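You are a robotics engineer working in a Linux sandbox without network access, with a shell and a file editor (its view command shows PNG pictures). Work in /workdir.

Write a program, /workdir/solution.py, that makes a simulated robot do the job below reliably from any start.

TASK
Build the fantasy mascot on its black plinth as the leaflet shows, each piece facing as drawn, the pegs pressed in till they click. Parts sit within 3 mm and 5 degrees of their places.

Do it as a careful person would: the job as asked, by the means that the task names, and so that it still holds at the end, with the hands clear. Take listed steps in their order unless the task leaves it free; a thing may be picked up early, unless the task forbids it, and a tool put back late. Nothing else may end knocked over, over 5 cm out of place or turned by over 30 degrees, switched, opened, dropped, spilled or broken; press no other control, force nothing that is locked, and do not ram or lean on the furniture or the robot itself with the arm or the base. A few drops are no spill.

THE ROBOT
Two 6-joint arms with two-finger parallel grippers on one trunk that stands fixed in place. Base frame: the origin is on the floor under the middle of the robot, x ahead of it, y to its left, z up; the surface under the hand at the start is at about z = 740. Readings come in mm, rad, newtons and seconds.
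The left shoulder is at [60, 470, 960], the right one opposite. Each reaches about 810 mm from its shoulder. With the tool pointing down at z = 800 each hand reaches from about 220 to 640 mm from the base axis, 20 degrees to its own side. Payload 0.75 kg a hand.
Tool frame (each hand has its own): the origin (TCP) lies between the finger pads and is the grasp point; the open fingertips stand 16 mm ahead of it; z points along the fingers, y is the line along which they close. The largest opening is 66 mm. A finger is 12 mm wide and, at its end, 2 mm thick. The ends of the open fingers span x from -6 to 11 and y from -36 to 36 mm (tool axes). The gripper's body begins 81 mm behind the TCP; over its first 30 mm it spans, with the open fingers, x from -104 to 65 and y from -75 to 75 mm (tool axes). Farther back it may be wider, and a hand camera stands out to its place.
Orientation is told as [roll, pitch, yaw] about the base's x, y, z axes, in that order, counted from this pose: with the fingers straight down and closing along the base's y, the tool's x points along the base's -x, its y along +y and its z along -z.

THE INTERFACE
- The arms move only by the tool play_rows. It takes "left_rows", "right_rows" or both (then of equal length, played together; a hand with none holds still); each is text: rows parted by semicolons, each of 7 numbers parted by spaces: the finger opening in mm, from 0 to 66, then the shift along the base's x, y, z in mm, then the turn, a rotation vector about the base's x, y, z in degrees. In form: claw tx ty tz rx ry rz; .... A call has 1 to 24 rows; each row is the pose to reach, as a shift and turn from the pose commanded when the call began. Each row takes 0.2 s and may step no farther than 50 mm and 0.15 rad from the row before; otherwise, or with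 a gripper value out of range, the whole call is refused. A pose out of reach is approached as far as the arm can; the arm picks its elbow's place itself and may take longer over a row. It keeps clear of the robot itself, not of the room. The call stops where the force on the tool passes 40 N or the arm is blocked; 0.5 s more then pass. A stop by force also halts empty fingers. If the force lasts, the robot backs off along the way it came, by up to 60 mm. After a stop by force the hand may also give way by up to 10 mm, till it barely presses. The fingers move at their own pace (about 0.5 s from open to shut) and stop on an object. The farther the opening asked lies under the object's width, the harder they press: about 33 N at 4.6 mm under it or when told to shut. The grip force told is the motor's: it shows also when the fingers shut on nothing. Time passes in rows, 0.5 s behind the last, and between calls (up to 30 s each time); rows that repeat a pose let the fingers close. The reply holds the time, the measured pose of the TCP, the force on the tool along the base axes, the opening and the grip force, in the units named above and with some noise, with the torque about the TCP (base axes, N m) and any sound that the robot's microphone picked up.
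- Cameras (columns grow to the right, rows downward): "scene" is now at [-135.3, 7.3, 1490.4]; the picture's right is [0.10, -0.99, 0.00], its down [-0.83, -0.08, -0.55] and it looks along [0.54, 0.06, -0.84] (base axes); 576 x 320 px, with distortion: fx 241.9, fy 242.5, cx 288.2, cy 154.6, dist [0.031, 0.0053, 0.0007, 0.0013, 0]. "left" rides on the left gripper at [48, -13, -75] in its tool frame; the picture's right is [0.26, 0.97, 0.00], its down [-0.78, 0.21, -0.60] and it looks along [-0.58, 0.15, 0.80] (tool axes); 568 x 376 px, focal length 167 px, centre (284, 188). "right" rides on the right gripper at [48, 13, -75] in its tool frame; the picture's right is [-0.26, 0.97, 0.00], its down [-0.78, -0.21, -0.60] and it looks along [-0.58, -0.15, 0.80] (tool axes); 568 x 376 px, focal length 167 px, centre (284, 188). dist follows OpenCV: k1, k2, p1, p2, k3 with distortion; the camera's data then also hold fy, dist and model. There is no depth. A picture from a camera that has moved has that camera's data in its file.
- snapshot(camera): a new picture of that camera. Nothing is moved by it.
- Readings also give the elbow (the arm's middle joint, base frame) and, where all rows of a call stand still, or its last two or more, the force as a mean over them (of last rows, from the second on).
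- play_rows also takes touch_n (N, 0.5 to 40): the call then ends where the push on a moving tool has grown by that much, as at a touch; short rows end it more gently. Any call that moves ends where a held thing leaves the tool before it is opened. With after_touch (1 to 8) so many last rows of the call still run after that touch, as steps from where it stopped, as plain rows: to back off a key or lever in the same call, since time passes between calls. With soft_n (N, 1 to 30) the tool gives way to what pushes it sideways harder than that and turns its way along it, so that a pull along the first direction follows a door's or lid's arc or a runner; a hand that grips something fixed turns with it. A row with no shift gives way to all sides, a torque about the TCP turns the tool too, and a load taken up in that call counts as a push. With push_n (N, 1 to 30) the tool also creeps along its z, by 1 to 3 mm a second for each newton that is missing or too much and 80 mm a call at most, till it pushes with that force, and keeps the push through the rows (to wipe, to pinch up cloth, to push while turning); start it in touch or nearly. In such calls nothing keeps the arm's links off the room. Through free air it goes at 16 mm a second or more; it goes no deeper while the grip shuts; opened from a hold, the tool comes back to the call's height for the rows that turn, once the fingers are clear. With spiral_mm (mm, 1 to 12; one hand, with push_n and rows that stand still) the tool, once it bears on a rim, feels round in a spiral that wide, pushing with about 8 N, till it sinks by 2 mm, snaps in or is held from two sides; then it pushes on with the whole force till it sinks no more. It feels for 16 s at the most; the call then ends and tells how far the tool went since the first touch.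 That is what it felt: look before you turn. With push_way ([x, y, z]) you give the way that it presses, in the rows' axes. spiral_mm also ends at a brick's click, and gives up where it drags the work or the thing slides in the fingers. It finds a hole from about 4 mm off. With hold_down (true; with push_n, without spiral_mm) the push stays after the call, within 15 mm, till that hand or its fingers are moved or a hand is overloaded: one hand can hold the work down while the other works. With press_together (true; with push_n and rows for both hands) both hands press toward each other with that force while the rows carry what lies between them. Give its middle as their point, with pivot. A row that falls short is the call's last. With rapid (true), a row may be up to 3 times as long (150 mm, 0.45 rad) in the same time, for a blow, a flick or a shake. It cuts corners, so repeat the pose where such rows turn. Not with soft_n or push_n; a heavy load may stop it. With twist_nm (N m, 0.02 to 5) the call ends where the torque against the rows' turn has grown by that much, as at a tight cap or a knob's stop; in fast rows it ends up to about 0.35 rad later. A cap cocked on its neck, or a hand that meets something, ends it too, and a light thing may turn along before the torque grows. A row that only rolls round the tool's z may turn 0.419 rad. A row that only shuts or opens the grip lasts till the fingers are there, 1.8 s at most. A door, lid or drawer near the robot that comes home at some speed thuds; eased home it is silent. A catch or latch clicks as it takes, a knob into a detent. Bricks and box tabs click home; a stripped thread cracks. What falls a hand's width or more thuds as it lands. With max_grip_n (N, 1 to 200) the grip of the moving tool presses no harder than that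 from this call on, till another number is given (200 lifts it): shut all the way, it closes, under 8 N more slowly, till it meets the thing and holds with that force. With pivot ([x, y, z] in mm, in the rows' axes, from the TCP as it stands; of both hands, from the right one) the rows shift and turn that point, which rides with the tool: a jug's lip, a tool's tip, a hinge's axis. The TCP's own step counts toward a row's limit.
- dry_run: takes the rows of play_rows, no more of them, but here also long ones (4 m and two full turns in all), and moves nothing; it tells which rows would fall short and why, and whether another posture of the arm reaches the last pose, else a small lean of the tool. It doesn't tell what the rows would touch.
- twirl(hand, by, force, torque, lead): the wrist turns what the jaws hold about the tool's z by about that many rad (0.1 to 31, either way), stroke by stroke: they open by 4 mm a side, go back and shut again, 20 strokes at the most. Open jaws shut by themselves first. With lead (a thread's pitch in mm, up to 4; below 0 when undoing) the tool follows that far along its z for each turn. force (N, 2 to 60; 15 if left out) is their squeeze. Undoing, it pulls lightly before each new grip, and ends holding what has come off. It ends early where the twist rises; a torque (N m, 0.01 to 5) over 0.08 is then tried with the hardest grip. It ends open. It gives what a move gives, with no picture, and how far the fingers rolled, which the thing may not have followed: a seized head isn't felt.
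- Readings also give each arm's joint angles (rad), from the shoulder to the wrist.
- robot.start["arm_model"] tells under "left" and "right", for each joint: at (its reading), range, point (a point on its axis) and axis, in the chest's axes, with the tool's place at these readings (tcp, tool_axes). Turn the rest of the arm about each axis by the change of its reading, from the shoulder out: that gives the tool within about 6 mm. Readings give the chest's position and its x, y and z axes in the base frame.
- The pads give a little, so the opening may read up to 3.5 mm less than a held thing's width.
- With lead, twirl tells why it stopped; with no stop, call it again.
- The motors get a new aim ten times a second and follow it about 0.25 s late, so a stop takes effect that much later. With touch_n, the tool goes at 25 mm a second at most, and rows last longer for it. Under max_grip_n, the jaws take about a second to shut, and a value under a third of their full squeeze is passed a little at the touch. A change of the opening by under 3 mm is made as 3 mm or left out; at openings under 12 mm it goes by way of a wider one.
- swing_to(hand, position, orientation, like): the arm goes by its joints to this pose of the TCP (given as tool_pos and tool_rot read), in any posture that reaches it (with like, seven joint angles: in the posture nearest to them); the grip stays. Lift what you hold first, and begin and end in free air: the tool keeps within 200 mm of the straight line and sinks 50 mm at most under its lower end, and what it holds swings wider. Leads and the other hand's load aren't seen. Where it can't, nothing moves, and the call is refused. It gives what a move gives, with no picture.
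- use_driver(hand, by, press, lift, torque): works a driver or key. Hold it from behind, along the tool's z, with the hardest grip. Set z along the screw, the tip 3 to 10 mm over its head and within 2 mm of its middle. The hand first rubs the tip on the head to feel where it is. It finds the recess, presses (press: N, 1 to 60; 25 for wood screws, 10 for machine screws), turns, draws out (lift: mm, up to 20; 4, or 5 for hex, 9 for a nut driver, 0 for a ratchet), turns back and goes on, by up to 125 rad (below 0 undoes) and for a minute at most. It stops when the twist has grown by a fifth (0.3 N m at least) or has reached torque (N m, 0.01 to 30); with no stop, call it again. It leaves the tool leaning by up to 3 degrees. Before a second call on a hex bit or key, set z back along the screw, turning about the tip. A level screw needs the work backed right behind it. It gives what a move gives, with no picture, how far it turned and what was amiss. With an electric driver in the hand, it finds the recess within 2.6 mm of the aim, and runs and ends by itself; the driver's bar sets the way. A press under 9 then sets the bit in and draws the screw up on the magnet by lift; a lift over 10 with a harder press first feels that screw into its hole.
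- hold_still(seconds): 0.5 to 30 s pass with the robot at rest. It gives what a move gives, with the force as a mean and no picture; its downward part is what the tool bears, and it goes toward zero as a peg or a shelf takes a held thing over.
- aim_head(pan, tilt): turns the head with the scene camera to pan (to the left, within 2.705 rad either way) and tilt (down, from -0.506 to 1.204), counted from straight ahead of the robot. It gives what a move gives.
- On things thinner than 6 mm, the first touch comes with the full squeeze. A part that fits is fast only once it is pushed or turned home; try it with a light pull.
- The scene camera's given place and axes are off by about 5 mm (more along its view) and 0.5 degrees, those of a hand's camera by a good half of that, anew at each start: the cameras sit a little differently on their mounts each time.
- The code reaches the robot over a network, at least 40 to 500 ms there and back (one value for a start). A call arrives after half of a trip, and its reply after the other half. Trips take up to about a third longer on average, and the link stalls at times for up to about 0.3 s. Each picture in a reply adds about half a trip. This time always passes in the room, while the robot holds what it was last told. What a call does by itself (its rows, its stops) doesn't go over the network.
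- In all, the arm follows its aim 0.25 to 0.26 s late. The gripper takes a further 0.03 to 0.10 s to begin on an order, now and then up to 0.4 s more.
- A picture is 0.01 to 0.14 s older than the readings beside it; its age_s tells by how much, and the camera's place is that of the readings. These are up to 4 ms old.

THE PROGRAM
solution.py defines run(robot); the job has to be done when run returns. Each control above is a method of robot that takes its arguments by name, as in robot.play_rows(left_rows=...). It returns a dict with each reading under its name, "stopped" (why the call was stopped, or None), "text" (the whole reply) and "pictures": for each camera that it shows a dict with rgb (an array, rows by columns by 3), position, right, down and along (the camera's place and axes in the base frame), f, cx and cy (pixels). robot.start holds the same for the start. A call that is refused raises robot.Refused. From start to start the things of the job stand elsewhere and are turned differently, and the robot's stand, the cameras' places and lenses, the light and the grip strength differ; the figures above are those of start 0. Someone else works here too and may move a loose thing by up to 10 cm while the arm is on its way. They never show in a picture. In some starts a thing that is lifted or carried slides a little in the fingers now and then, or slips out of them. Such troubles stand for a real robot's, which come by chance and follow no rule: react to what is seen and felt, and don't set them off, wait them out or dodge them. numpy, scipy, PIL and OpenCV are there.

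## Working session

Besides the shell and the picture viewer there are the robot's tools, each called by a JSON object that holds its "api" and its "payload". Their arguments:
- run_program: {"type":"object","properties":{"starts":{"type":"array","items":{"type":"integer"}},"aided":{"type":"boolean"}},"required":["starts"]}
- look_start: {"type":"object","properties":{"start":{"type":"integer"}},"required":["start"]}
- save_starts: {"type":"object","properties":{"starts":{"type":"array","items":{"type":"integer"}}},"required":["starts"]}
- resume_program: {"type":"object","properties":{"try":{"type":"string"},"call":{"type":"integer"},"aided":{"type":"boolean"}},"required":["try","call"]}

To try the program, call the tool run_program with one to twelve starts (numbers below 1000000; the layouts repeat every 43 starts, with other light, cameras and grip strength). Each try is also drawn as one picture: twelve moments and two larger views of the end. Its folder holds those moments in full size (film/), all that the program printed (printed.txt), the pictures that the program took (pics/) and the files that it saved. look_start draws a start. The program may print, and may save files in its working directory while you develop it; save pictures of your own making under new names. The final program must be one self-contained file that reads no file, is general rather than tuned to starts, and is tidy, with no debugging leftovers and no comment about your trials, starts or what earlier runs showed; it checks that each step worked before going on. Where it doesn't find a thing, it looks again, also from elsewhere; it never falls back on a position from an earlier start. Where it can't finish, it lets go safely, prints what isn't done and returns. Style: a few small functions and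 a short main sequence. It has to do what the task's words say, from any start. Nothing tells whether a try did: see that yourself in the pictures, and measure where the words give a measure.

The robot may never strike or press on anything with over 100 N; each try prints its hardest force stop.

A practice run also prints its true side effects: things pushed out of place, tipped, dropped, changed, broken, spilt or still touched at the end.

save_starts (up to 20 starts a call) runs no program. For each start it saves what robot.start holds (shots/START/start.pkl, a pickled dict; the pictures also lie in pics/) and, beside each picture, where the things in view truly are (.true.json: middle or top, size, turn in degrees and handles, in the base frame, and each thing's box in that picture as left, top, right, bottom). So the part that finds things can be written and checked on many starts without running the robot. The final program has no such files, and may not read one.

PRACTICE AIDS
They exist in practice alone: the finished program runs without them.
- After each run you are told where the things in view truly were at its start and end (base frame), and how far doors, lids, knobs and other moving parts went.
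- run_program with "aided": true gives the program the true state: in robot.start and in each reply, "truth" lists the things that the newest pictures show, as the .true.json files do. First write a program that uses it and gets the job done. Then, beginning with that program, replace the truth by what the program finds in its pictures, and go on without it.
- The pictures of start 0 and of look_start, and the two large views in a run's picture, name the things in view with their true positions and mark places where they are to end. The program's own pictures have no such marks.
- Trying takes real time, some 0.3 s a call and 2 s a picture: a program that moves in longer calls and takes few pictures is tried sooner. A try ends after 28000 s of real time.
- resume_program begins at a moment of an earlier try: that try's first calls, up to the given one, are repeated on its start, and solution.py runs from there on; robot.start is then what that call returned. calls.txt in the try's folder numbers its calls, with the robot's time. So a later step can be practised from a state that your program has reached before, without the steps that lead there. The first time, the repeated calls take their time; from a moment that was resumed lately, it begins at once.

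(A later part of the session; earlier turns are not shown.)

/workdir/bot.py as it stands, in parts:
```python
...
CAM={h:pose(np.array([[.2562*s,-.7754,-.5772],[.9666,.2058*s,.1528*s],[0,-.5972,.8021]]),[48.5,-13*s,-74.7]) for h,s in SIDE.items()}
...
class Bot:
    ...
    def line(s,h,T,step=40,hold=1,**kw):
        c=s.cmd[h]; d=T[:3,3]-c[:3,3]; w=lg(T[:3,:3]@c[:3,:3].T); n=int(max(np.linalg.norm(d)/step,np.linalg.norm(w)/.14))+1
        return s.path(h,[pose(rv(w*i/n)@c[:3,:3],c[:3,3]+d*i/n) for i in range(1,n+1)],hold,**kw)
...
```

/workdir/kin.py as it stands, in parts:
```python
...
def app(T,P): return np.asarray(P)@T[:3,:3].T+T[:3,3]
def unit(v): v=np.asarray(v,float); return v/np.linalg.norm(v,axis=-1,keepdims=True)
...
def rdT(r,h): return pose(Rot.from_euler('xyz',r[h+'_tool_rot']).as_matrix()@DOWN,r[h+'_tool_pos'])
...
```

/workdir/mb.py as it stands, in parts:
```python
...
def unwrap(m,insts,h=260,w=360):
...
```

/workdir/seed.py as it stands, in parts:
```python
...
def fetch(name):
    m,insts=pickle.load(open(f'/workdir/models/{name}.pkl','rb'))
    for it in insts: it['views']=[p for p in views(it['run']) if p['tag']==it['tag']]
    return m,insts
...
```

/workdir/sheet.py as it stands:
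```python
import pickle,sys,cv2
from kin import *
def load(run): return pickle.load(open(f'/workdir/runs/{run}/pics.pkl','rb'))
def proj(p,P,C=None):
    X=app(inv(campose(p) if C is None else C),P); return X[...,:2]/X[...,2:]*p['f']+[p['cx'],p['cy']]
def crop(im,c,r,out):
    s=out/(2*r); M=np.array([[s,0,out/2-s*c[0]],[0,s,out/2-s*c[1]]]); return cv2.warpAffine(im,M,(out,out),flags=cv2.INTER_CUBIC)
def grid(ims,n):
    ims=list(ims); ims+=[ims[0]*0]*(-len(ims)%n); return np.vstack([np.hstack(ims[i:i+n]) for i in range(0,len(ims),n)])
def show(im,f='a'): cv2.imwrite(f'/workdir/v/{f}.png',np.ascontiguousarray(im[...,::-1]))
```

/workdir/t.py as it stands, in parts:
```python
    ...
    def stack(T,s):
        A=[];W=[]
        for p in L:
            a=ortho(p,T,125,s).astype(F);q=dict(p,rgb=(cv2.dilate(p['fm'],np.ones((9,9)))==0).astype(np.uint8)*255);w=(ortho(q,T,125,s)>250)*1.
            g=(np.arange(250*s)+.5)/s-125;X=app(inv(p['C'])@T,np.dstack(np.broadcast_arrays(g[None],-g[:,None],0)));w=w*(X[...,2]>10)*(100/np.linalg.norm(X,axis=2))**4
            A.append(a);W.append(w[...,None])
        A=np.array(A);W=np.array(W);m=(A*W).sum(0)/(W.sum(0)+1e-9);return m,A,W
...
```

View /workdir/v/a.png

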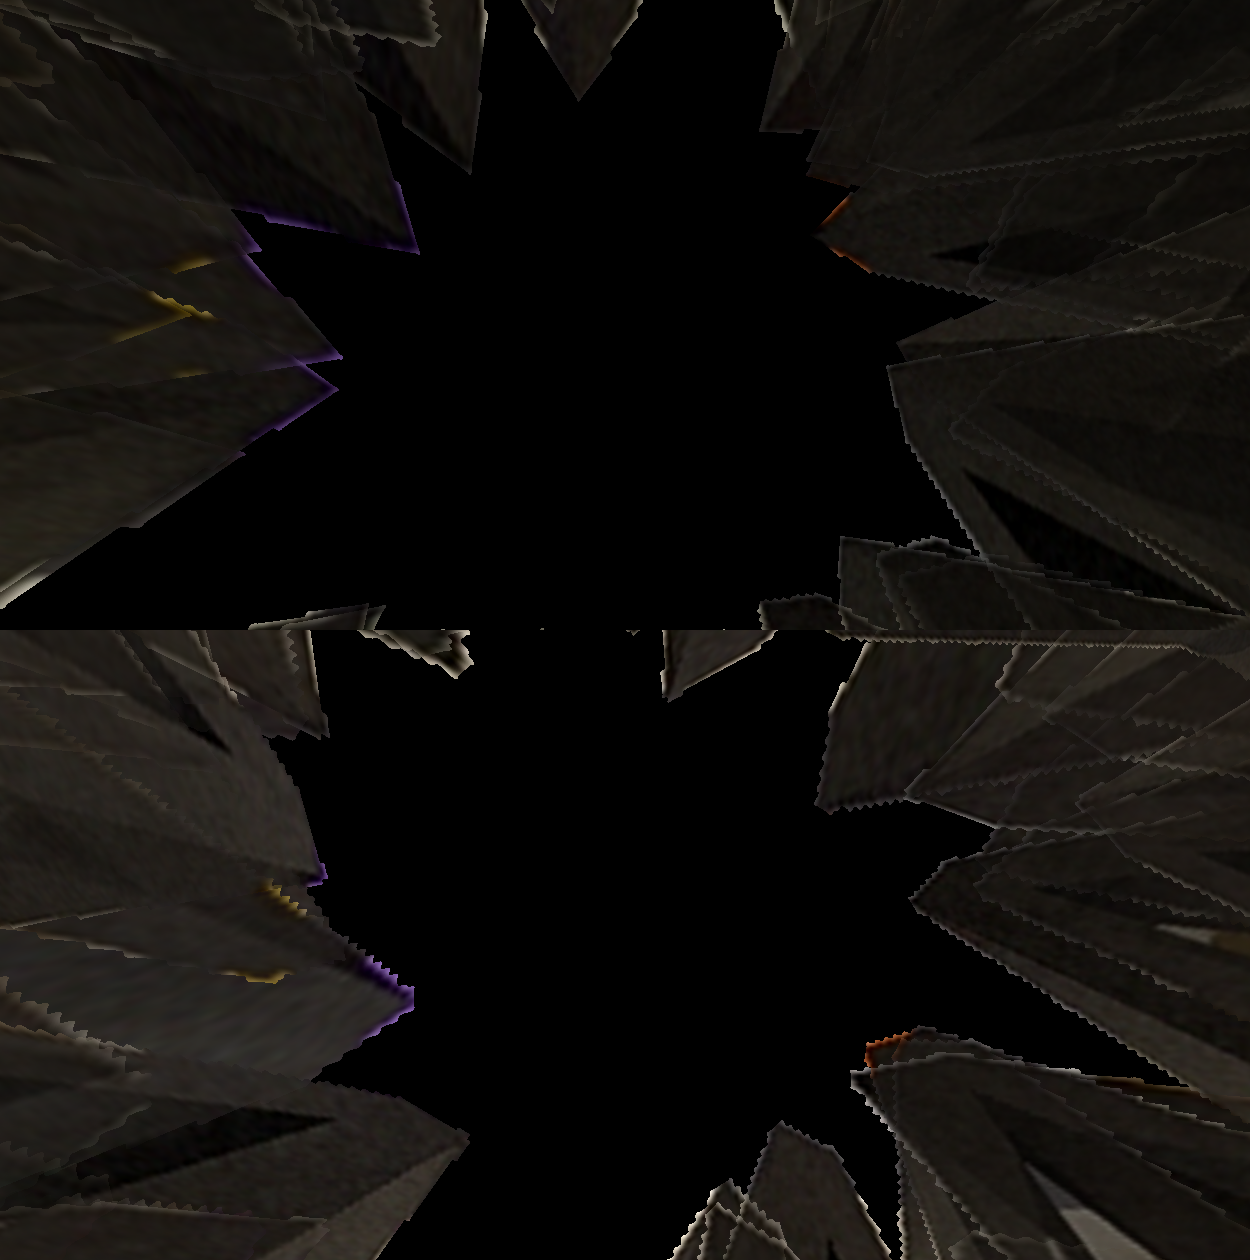

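```bash
cd /workdir; export OMP_NUM_THREADS=1 OPENBLAS_NUM_THREADS=1; sed -i "s/cv2.dilate(p\['fm'\],np.ones((9,9)))==0/cv2.erode(p['fm'],np.ones((9,9)))>0/" t.py; timeout 500 python t.py
```

```text
[465.0, -20.0, 751.0] -90.0 [210.0, 110.0, 22.0]
[ 0.23606174 -0.06058614  0.22703673] 455.048823954159
blob [-54.4 -20.6] 36.8 24.0 [ 94.  59. 130.]
hole [-50.1 -20.4] 10.6 10.4 [16. 10. 19.]
blob [ 31.6 -19.8] 38.0 25.2 [155.  71.  15.]
hole [ 35.9 -19.7] 9.4 9.4 [6. 2. 2.]
blob [-89.6  -3.7] 21.6 27.4 [178. 146.  32.]
blob [-54.7  13.6] 36.6 24.0 [ 93.  59. 130.]
hole [-50.5  13.7] 10.6 10.2 [25. 16. 30.]
blob [31.2 14.4] 38.0 25.2 [146.  66.  11.]
hole [35.6 14.4] 9.2 9.2 [5. 2. 2.]
edge -110.2 99.0
edge 51.400000000000006 -58.0
[31.01344317 28.8737817  29.6960902 ]
[415.0, -70.0, 751.0] -90.0 [210.0, 110.0, 22.0]
[ 2.33555558  0.59007983 -0.01630152] 790.2414402481913
blob [-46.1 -15.1] 37.4 24.6 [117.  75. 158.]
hole [-41.6 -15. ] 10.4 10.4 [13.  7. 13.]
blob [ 39.5 -15.3] 38.2 25.4 [205.  98.  28.]
hole [ 43.9 -15.3] 9.0 9.0 [10.  4.  4.]
blob [-81.2   2.1] 21.6 27.4 [199. 160.  35.]
blob [-45.9  19. ] 37.4 24.0 [118.  74. 161.]
hole [-41.3  18.9] 10.2 9.8 [ 9.  5. 10.]
blob [39.8 18.8] 38.4 25.2 [197.  91.  23.]
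hole [44.1 18.8] 9.0 8.8 [9. 3. 4.]
edge -102.2 106.4
edge 56.0 -53.19999999999999
[51.88799344 47.66634918 50.74951573]
```

View /workdir/v/a.png

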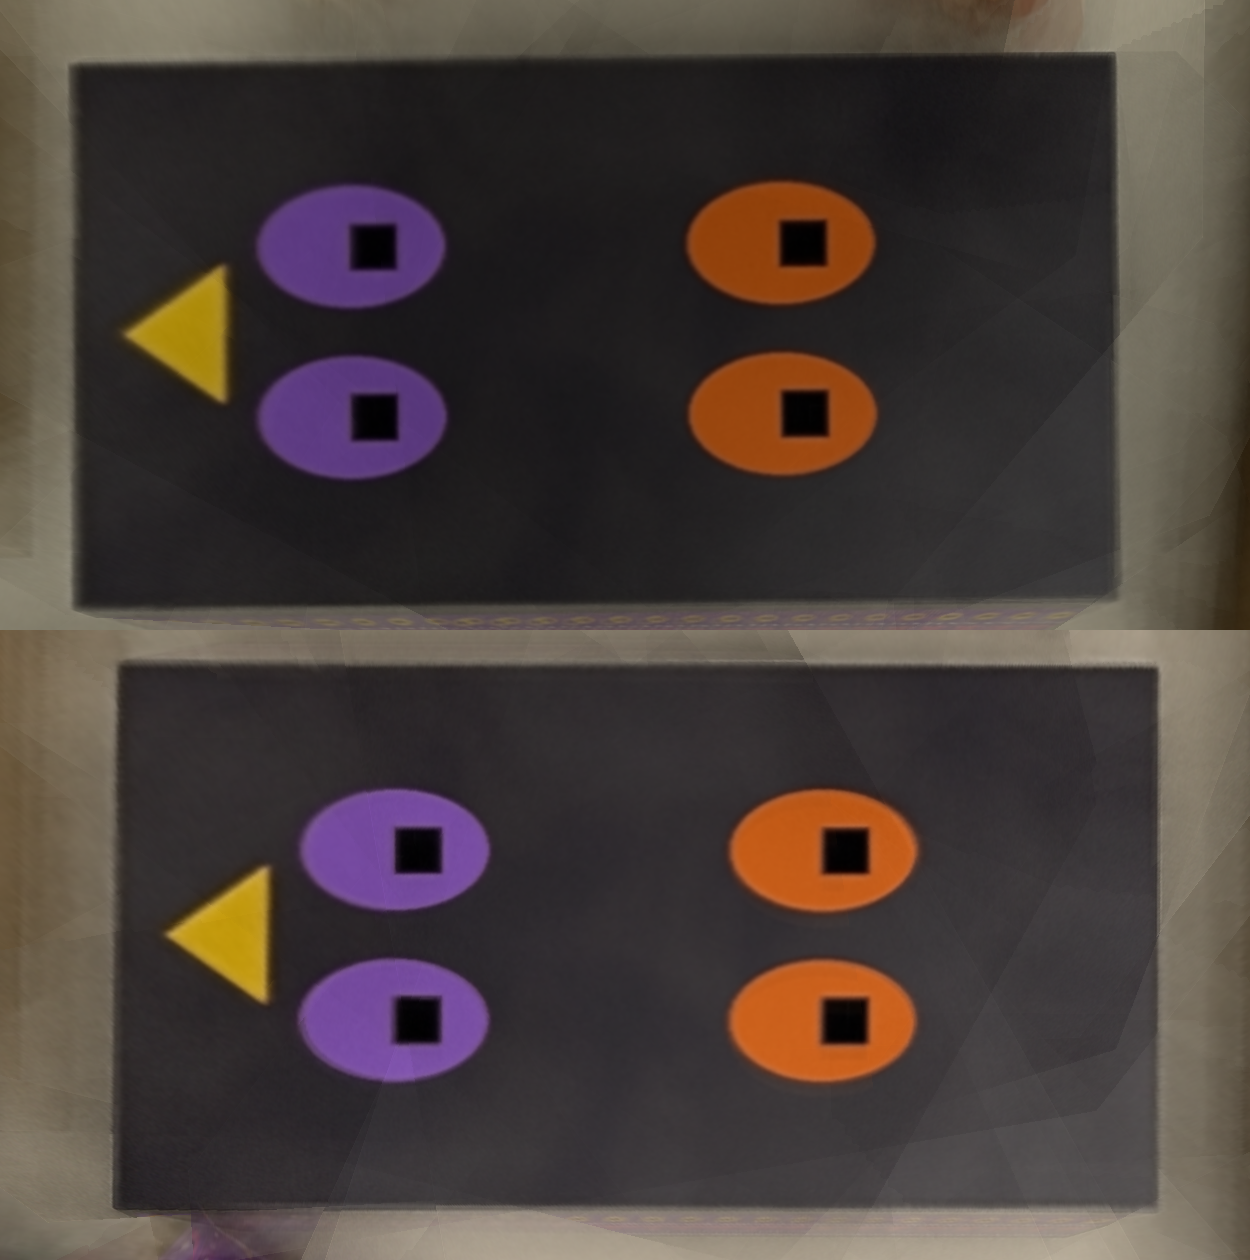

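```bash
cd /workdir; export OMP_NUM_THREADS=1 OPENBLAS_NUM_THREADS=1
cat > t.py <<'E'
from sheet import *
P=load('009_start8')
g=lambda im:(255*(im/255.)**.45).astype(np.uint8)
H=[p for p in P if p['tag']=='hand' and p['cam']=='left'];print(len(H))
ims=[]
for p in H:
    T=rdT(p['read'],'right');c=proj(p,app(T,[0,0,-40]));ims.append(crop(g(p['rgb']),c,130,440))
show(grid(ims,4))
E
timeout 500 python t.py
```

```text
12
```

View /workdir/v/a.png

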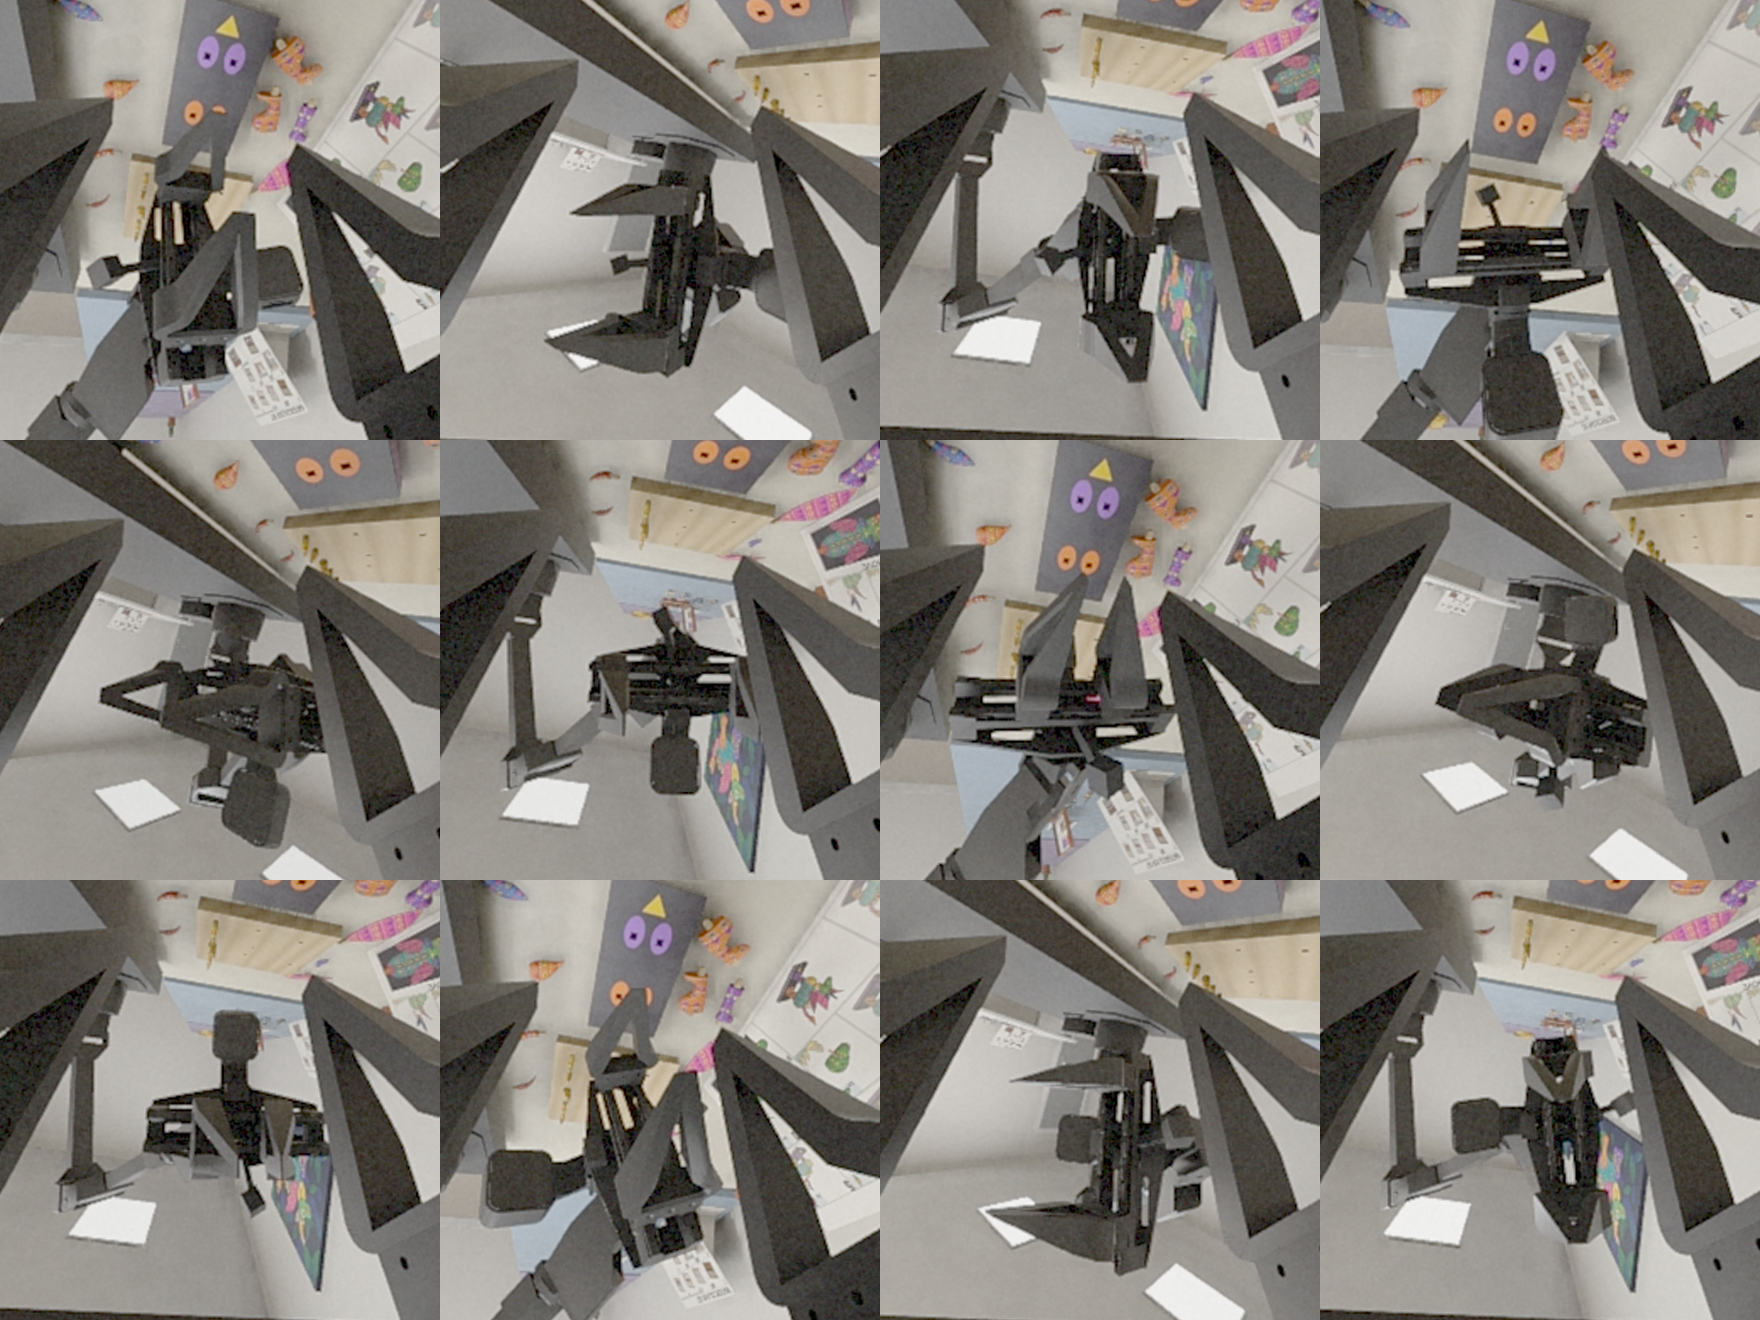

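```bash
cd /workdir; export OMP_NUM_THREADS=1 OPENBLAS_NUM_THREADS=1; cat > t.py <<'E'
from sheet import *
P=load('009_start8')
g=lambda im:(255*(cv2.fastNlMeansDenoisingColored(im,None,4,4)/255.)**.4).astype(np.uint8)
ims=[]
for tag in ['open66','open22']:
    p=[p for p in P if p['tag']==tag and p['cam']=='left'][0];print(p['read']['left_opening'])
    im=cv2.resize(g(p['rgb'])[110:],None,fx=3,fy=3,interpolation=cv2.INTER_CUBIC)
    for x in range(0,568,20): cv2.line(im,(3*x,0),(3*x,6),(255,0,0));cv2.putText(im,str(x),(3*x-10,18),0,.35,(255,0,0))
    for y in range(120,376,20): cv2.line(im,(0,3*(y-110)),(6,3*(y-110)),(255,0,0));cv2.putText(im,str(y),(8,3*(y-110)+4),0,.35,(255,0,0))
    ims.append(im)
show(np.vstack(ims))
E
timeout 500 python t.py
```

```text
66.0
22.1
```

View /workdir/v/a.png

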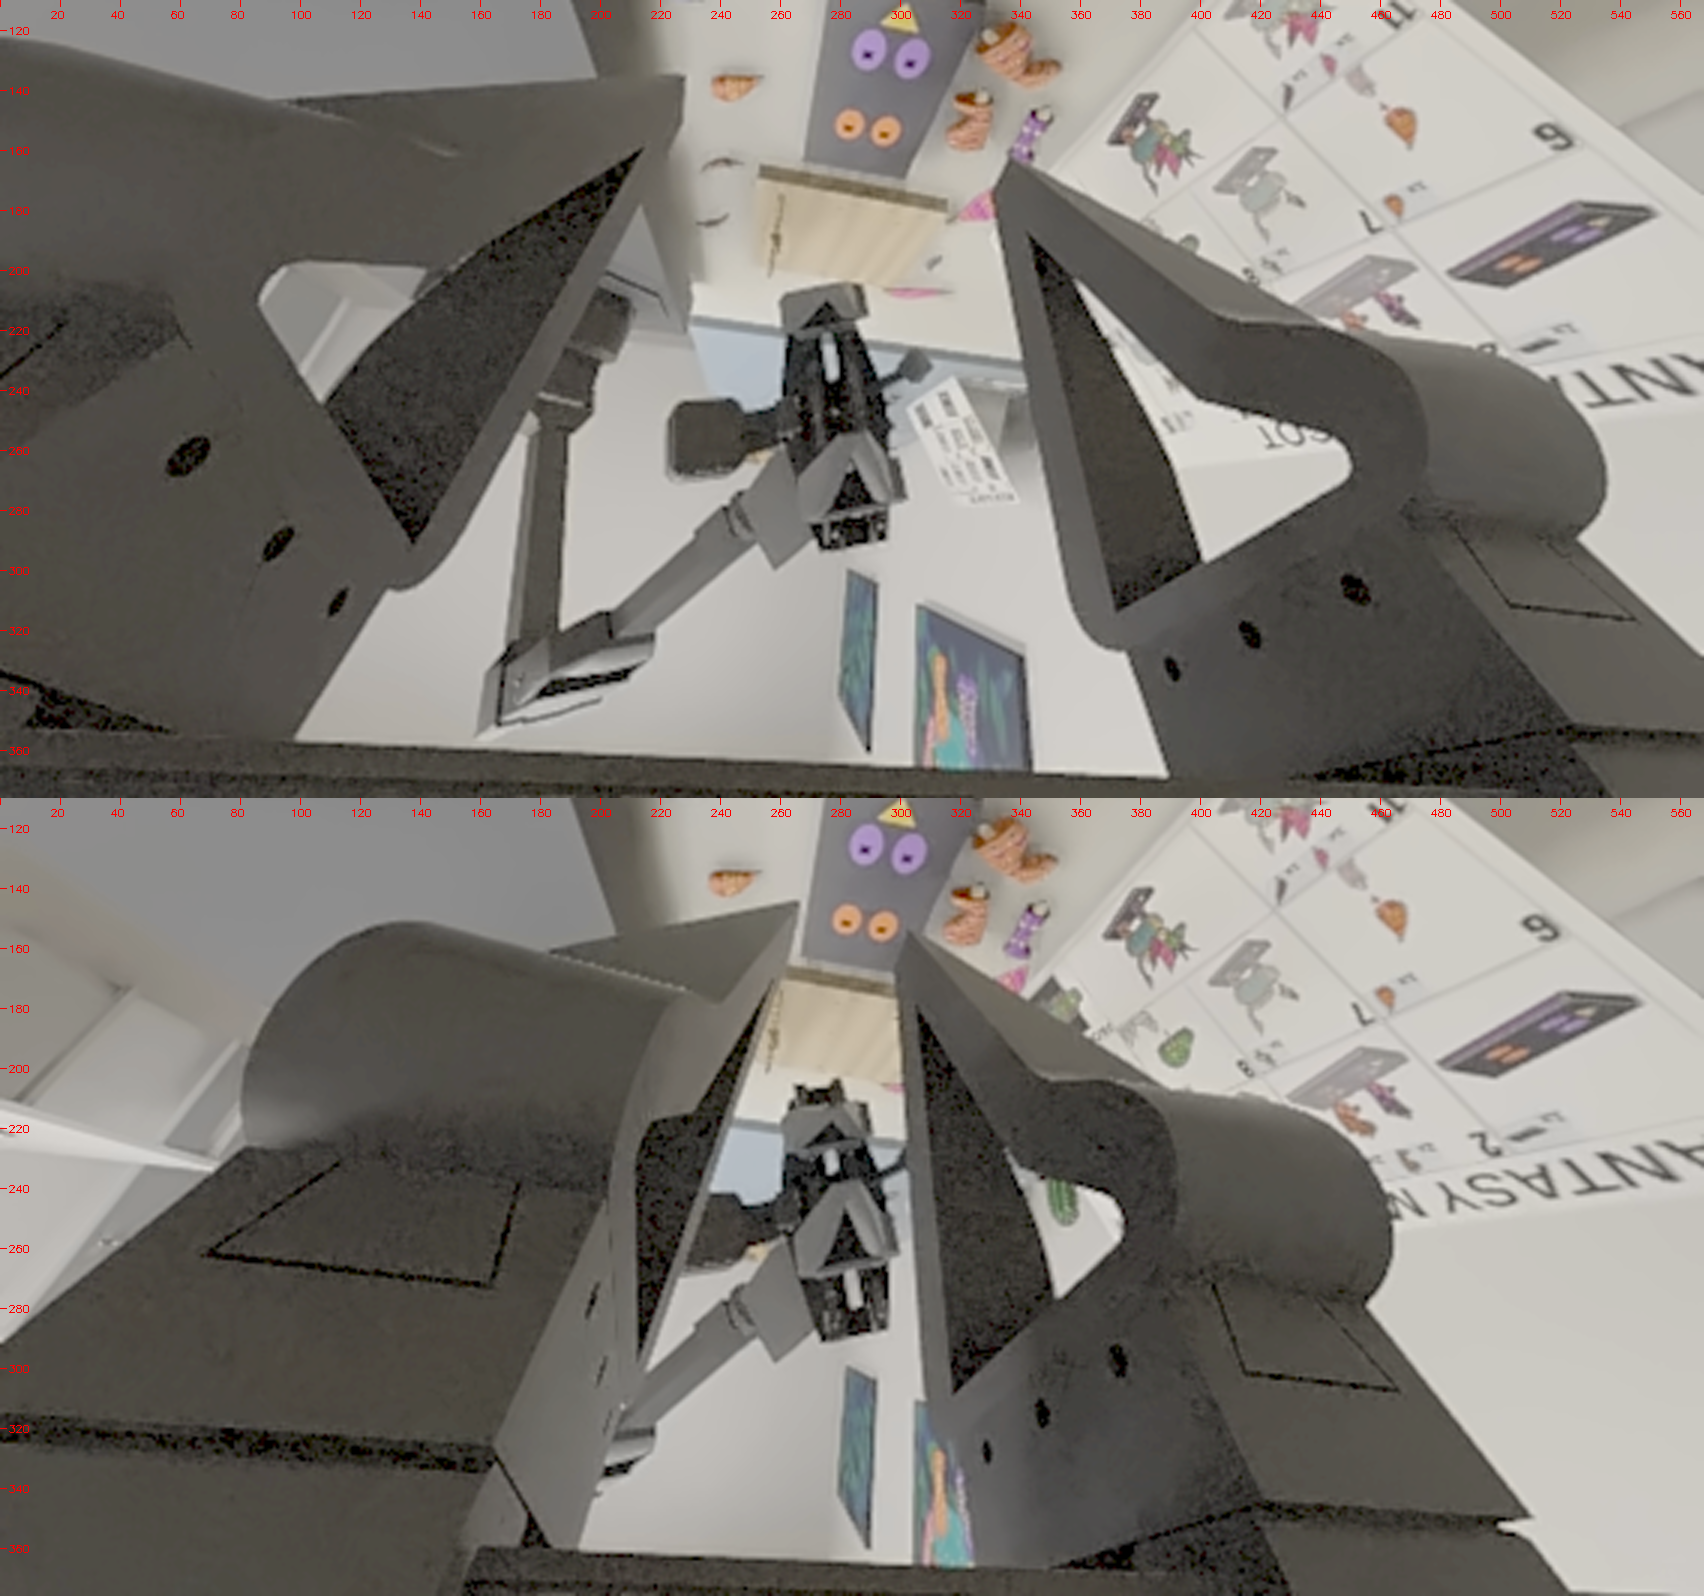

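```bash
cd /workdir; export OMP_NUM_THREADS=1 OPENBLAS_NUM_THREADS=1; cat > t.py <<'E'
from sheet import *
from bot import CAM
C=CAM['left']
pts=dict(tipP=(1,1008,157,908,930),tipM=(1,994,192,895,968),apex=(1,1030,235,917,1005),wb=(1,1116,611,952,1394),ob=(1,1095,648,935,1430),kink=(1,1213,321,1043,1078),bul=(1,1427,450,1178,1190),h1=(1,1355,589,1118,1361),h2=(1,1249,634,1043,1413),h3=(1,1172,668,987,1452),bo=(1,1606,480,1392,1230),bc=(1,1580,540,1368,1305),car=(1,1555,725,1260,1500),
ltipP=(-1,684,75,797,902),ltipM=(-1,681,118,793,943),lapex=(-1,645,147,780,980),lwb=(-1,413,544,640,1360),lh1=(-1,187,456,591,1300),lh2=(-1,278,543,601,1373),lk=(-1,458,155,720,1003))
for k,(s,a,b,c,d) in pts.items():
    A=np.zeros((3,3));B=np.zeros(3);rs=[]
    for u,v,op in((a/3,b/3+110,66),(c/3,(d-798)/3+110,22.1)):
        r=C[:3,:3]@unit([(u-284)/167.1,(v-188)/167.1,1]);o=C[:3,3]-[0,s*op/2,0];M=np.eye(3)-np.outer(r,r);A+=M;B+=M@o;rs.append((M,o))
    X=np.linalg.solve(A,B);print(k,X.round(1),np.linalg.norm(rs[0][0]@(X-rs[0][1])).round(2))
P=load('009_start8');print([ (p['tag'],p['cam'],p['read'][p['cam']+'_opening']) for p in P if p['tag'][:4]=='open'])
S=pickle.load(open('runs/009_start8/sfm.pkl','rb'));print(S.keys())
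E
timeout 500 python t.py; cat kfit.py
```

```text
tipP [ 9.  -1.9 18.7] 0.01
tipM [ 1.6 -2.5 15.8] 0.14
apex [ 4.  -0.5 -1.1] 0.22
wb [-15.9   5.3 -52.6] 0.09
ob [-22.3   5.2 -54.6] 0.09
kink [ 18.    5.7 -33.7] 0.29
bul [ 25.3   5.5 -53.6] 0.47
h1 [ 12.8   6.1 -59.2] 0.08
h2 [  0.3   6.5 -59. ] 0.05
h3 [-11.2   6.1 -59.1] 0.06
bo [ 25.2  24.3 -53.5] 0.37
bc [ 20.   24.7 -56.3] 0.04
car [ 17.8   7.8 -67.8] 0.02
ltipP [ 8.5 -2.6 20.1] 0.07
ltipM [ 1.6 -1.7 16.1] 0.05
lapex [ 4.4 -2.5 -2.5] 0.37
lwb [-15.8  -8.5 -52.7] 0.22
lh1 [ 12.5  -9.6 -59.3] 0.04
lh2 [  0.6  -9.4 -59.3] 0.02
lk [ 20.8  -7.1 -36.5] 0.24
[('open66', 'left', 66.0), ('open66', 'right', 66.0), ('open55', 'left', 55.1), ('open55', 'right', 54.8), ('open44', 'left', 43.9), ('open44', 'right', 43.9), ('open33', 'left', 33.0), ('open33', 'right', 33.0), ('open22', 'left', 22.1), ('open22', 'right', 21.8), ('open11', 'left', 10.9), ('open11', 'right', 10.9), ('open0', 'left', 0.0), ('open0', 'right', 0.0)]
dict_keys(['C', 'X', 'intr', 'obs', 'good', 'fm', 'kx'])
from sheet import *
from bot import CAM
from scipy.optimize import least_squares
np.set_printoptions(precision=2,suppress=True,linewidth=170)
def grav(h,q):
    # gravity torque of unit masses at elbow link, forearm, hand
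    T,P,A=chain(h,q); g=-UP
    ms=[(.5*(P[1]+P[2]),.8,2),(.5*(P[2]+P[3]),.9,3),(P[3]+T[:3,2]*80,.9,6)]
    return np.array([sum(m*9.81e-3*A[j]@np.cross(c-P[j],g) for c,m,k in ms if j<k) for j in range(6)])
if __name__=='__main__':
  for run in sys.argv[1:]:
    P=[p for p in load(run) if p['cam']!='scene'];S=pickle.load(open(f'runs/{run}/sfm.pkl','rb'))
    for h in SIDE:
        I=[i for i,p in enumerate(P) if p['cam']==h and S['good'][i]>35]
        rows=[]
        for i in I:
            Tr=campose(P[i])@inv(CAM[h]);q=ik(h,Tr,rdq(P[i]['read'],h));qp=rdq(P[i-1]['read'],h)
            J=jac(h,q);J[:3]/=1000;tau=J.T@np.r_[P[i]['read'][h+'_ft_force'],P[i]['read'][h+'_moment']]
            rows.append((q,grav(h,q),np.sign(q-qp),tau,S['C'][i]))
        q=np.array([r[0] for r in rows]);G=np.array([r[1] for r in rows]);D=np.array([r[2] for r in rows]);TA=np.array([r[3] for r in rows])
        def res(x,mode):
            dq=x[:6]/100+0*q
            if mode>=1: dq=dq+x[19:25]/100*G
            if mode>=2: dq=dq+x[25:31]/100*np.tanh(G/.1)
            if mode>=3: dq=dq+x[31:37]/100*D
            if mode>=4: dq=dq+x[37:43]/100*(q-q.mean(0))
            Cm=CAM[h]@pose(rv(x[9:12]/100),x[6:9]);W=pose(rv(x[15:18]/100),x[12:15]);o=[]
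            for k,r in enumerate(rows):
                C=W@fk(h,q[k]+dq[k])@Cm;c=r[4][:3,3];c=c+(c-[450,0,750])*x[18]/100
                o.append(np.r_[C[:3,3]-c,100*lg(C[:3,:3]@r[4][:3,:3].T)])
            return np.r_[np.concatenate(o),x*.1]
        print(run,h,len(I),'raw',res(np.zeros(43),0)[:-43].reshape(-1,6).std(0))
        for mode in range(5):
            s=least_squares(res,np.zeros(43),args=(mode,),loss='soft_l1',f_scale=1,max_nfev=12);r=s.fun[:-43].reshape(-1,6);x=s.x
            print(' mode',mode,'mad',1.48*np.median(np.abs(r),0))
        print('  off',x[:6],'cam',x[6:12],'W',x[12:19],'\n  comp',x[19:25],'play',x[25:31],'\n  dir',x[31:37],'gain',x[37:43])
```

```bash
cd /workdir; export OMP_NUM_THREADS=1 OPENBLAS_NUM_THREADS=1
cat > t.py <<'E'
from seed import *
m,insts=fetch('mascot body');u=unwrap(m,insts,1350,1800).astype(F)
# one eye band + triangle band, tiled average
t=u[450:900,150:750];show(np.clip(cv2.resize(t,None,fx=2,fy=2)*1.3,0,255).astype(np.uint8))
E
timeout 500 python t.py
```

```text
(no output)
```

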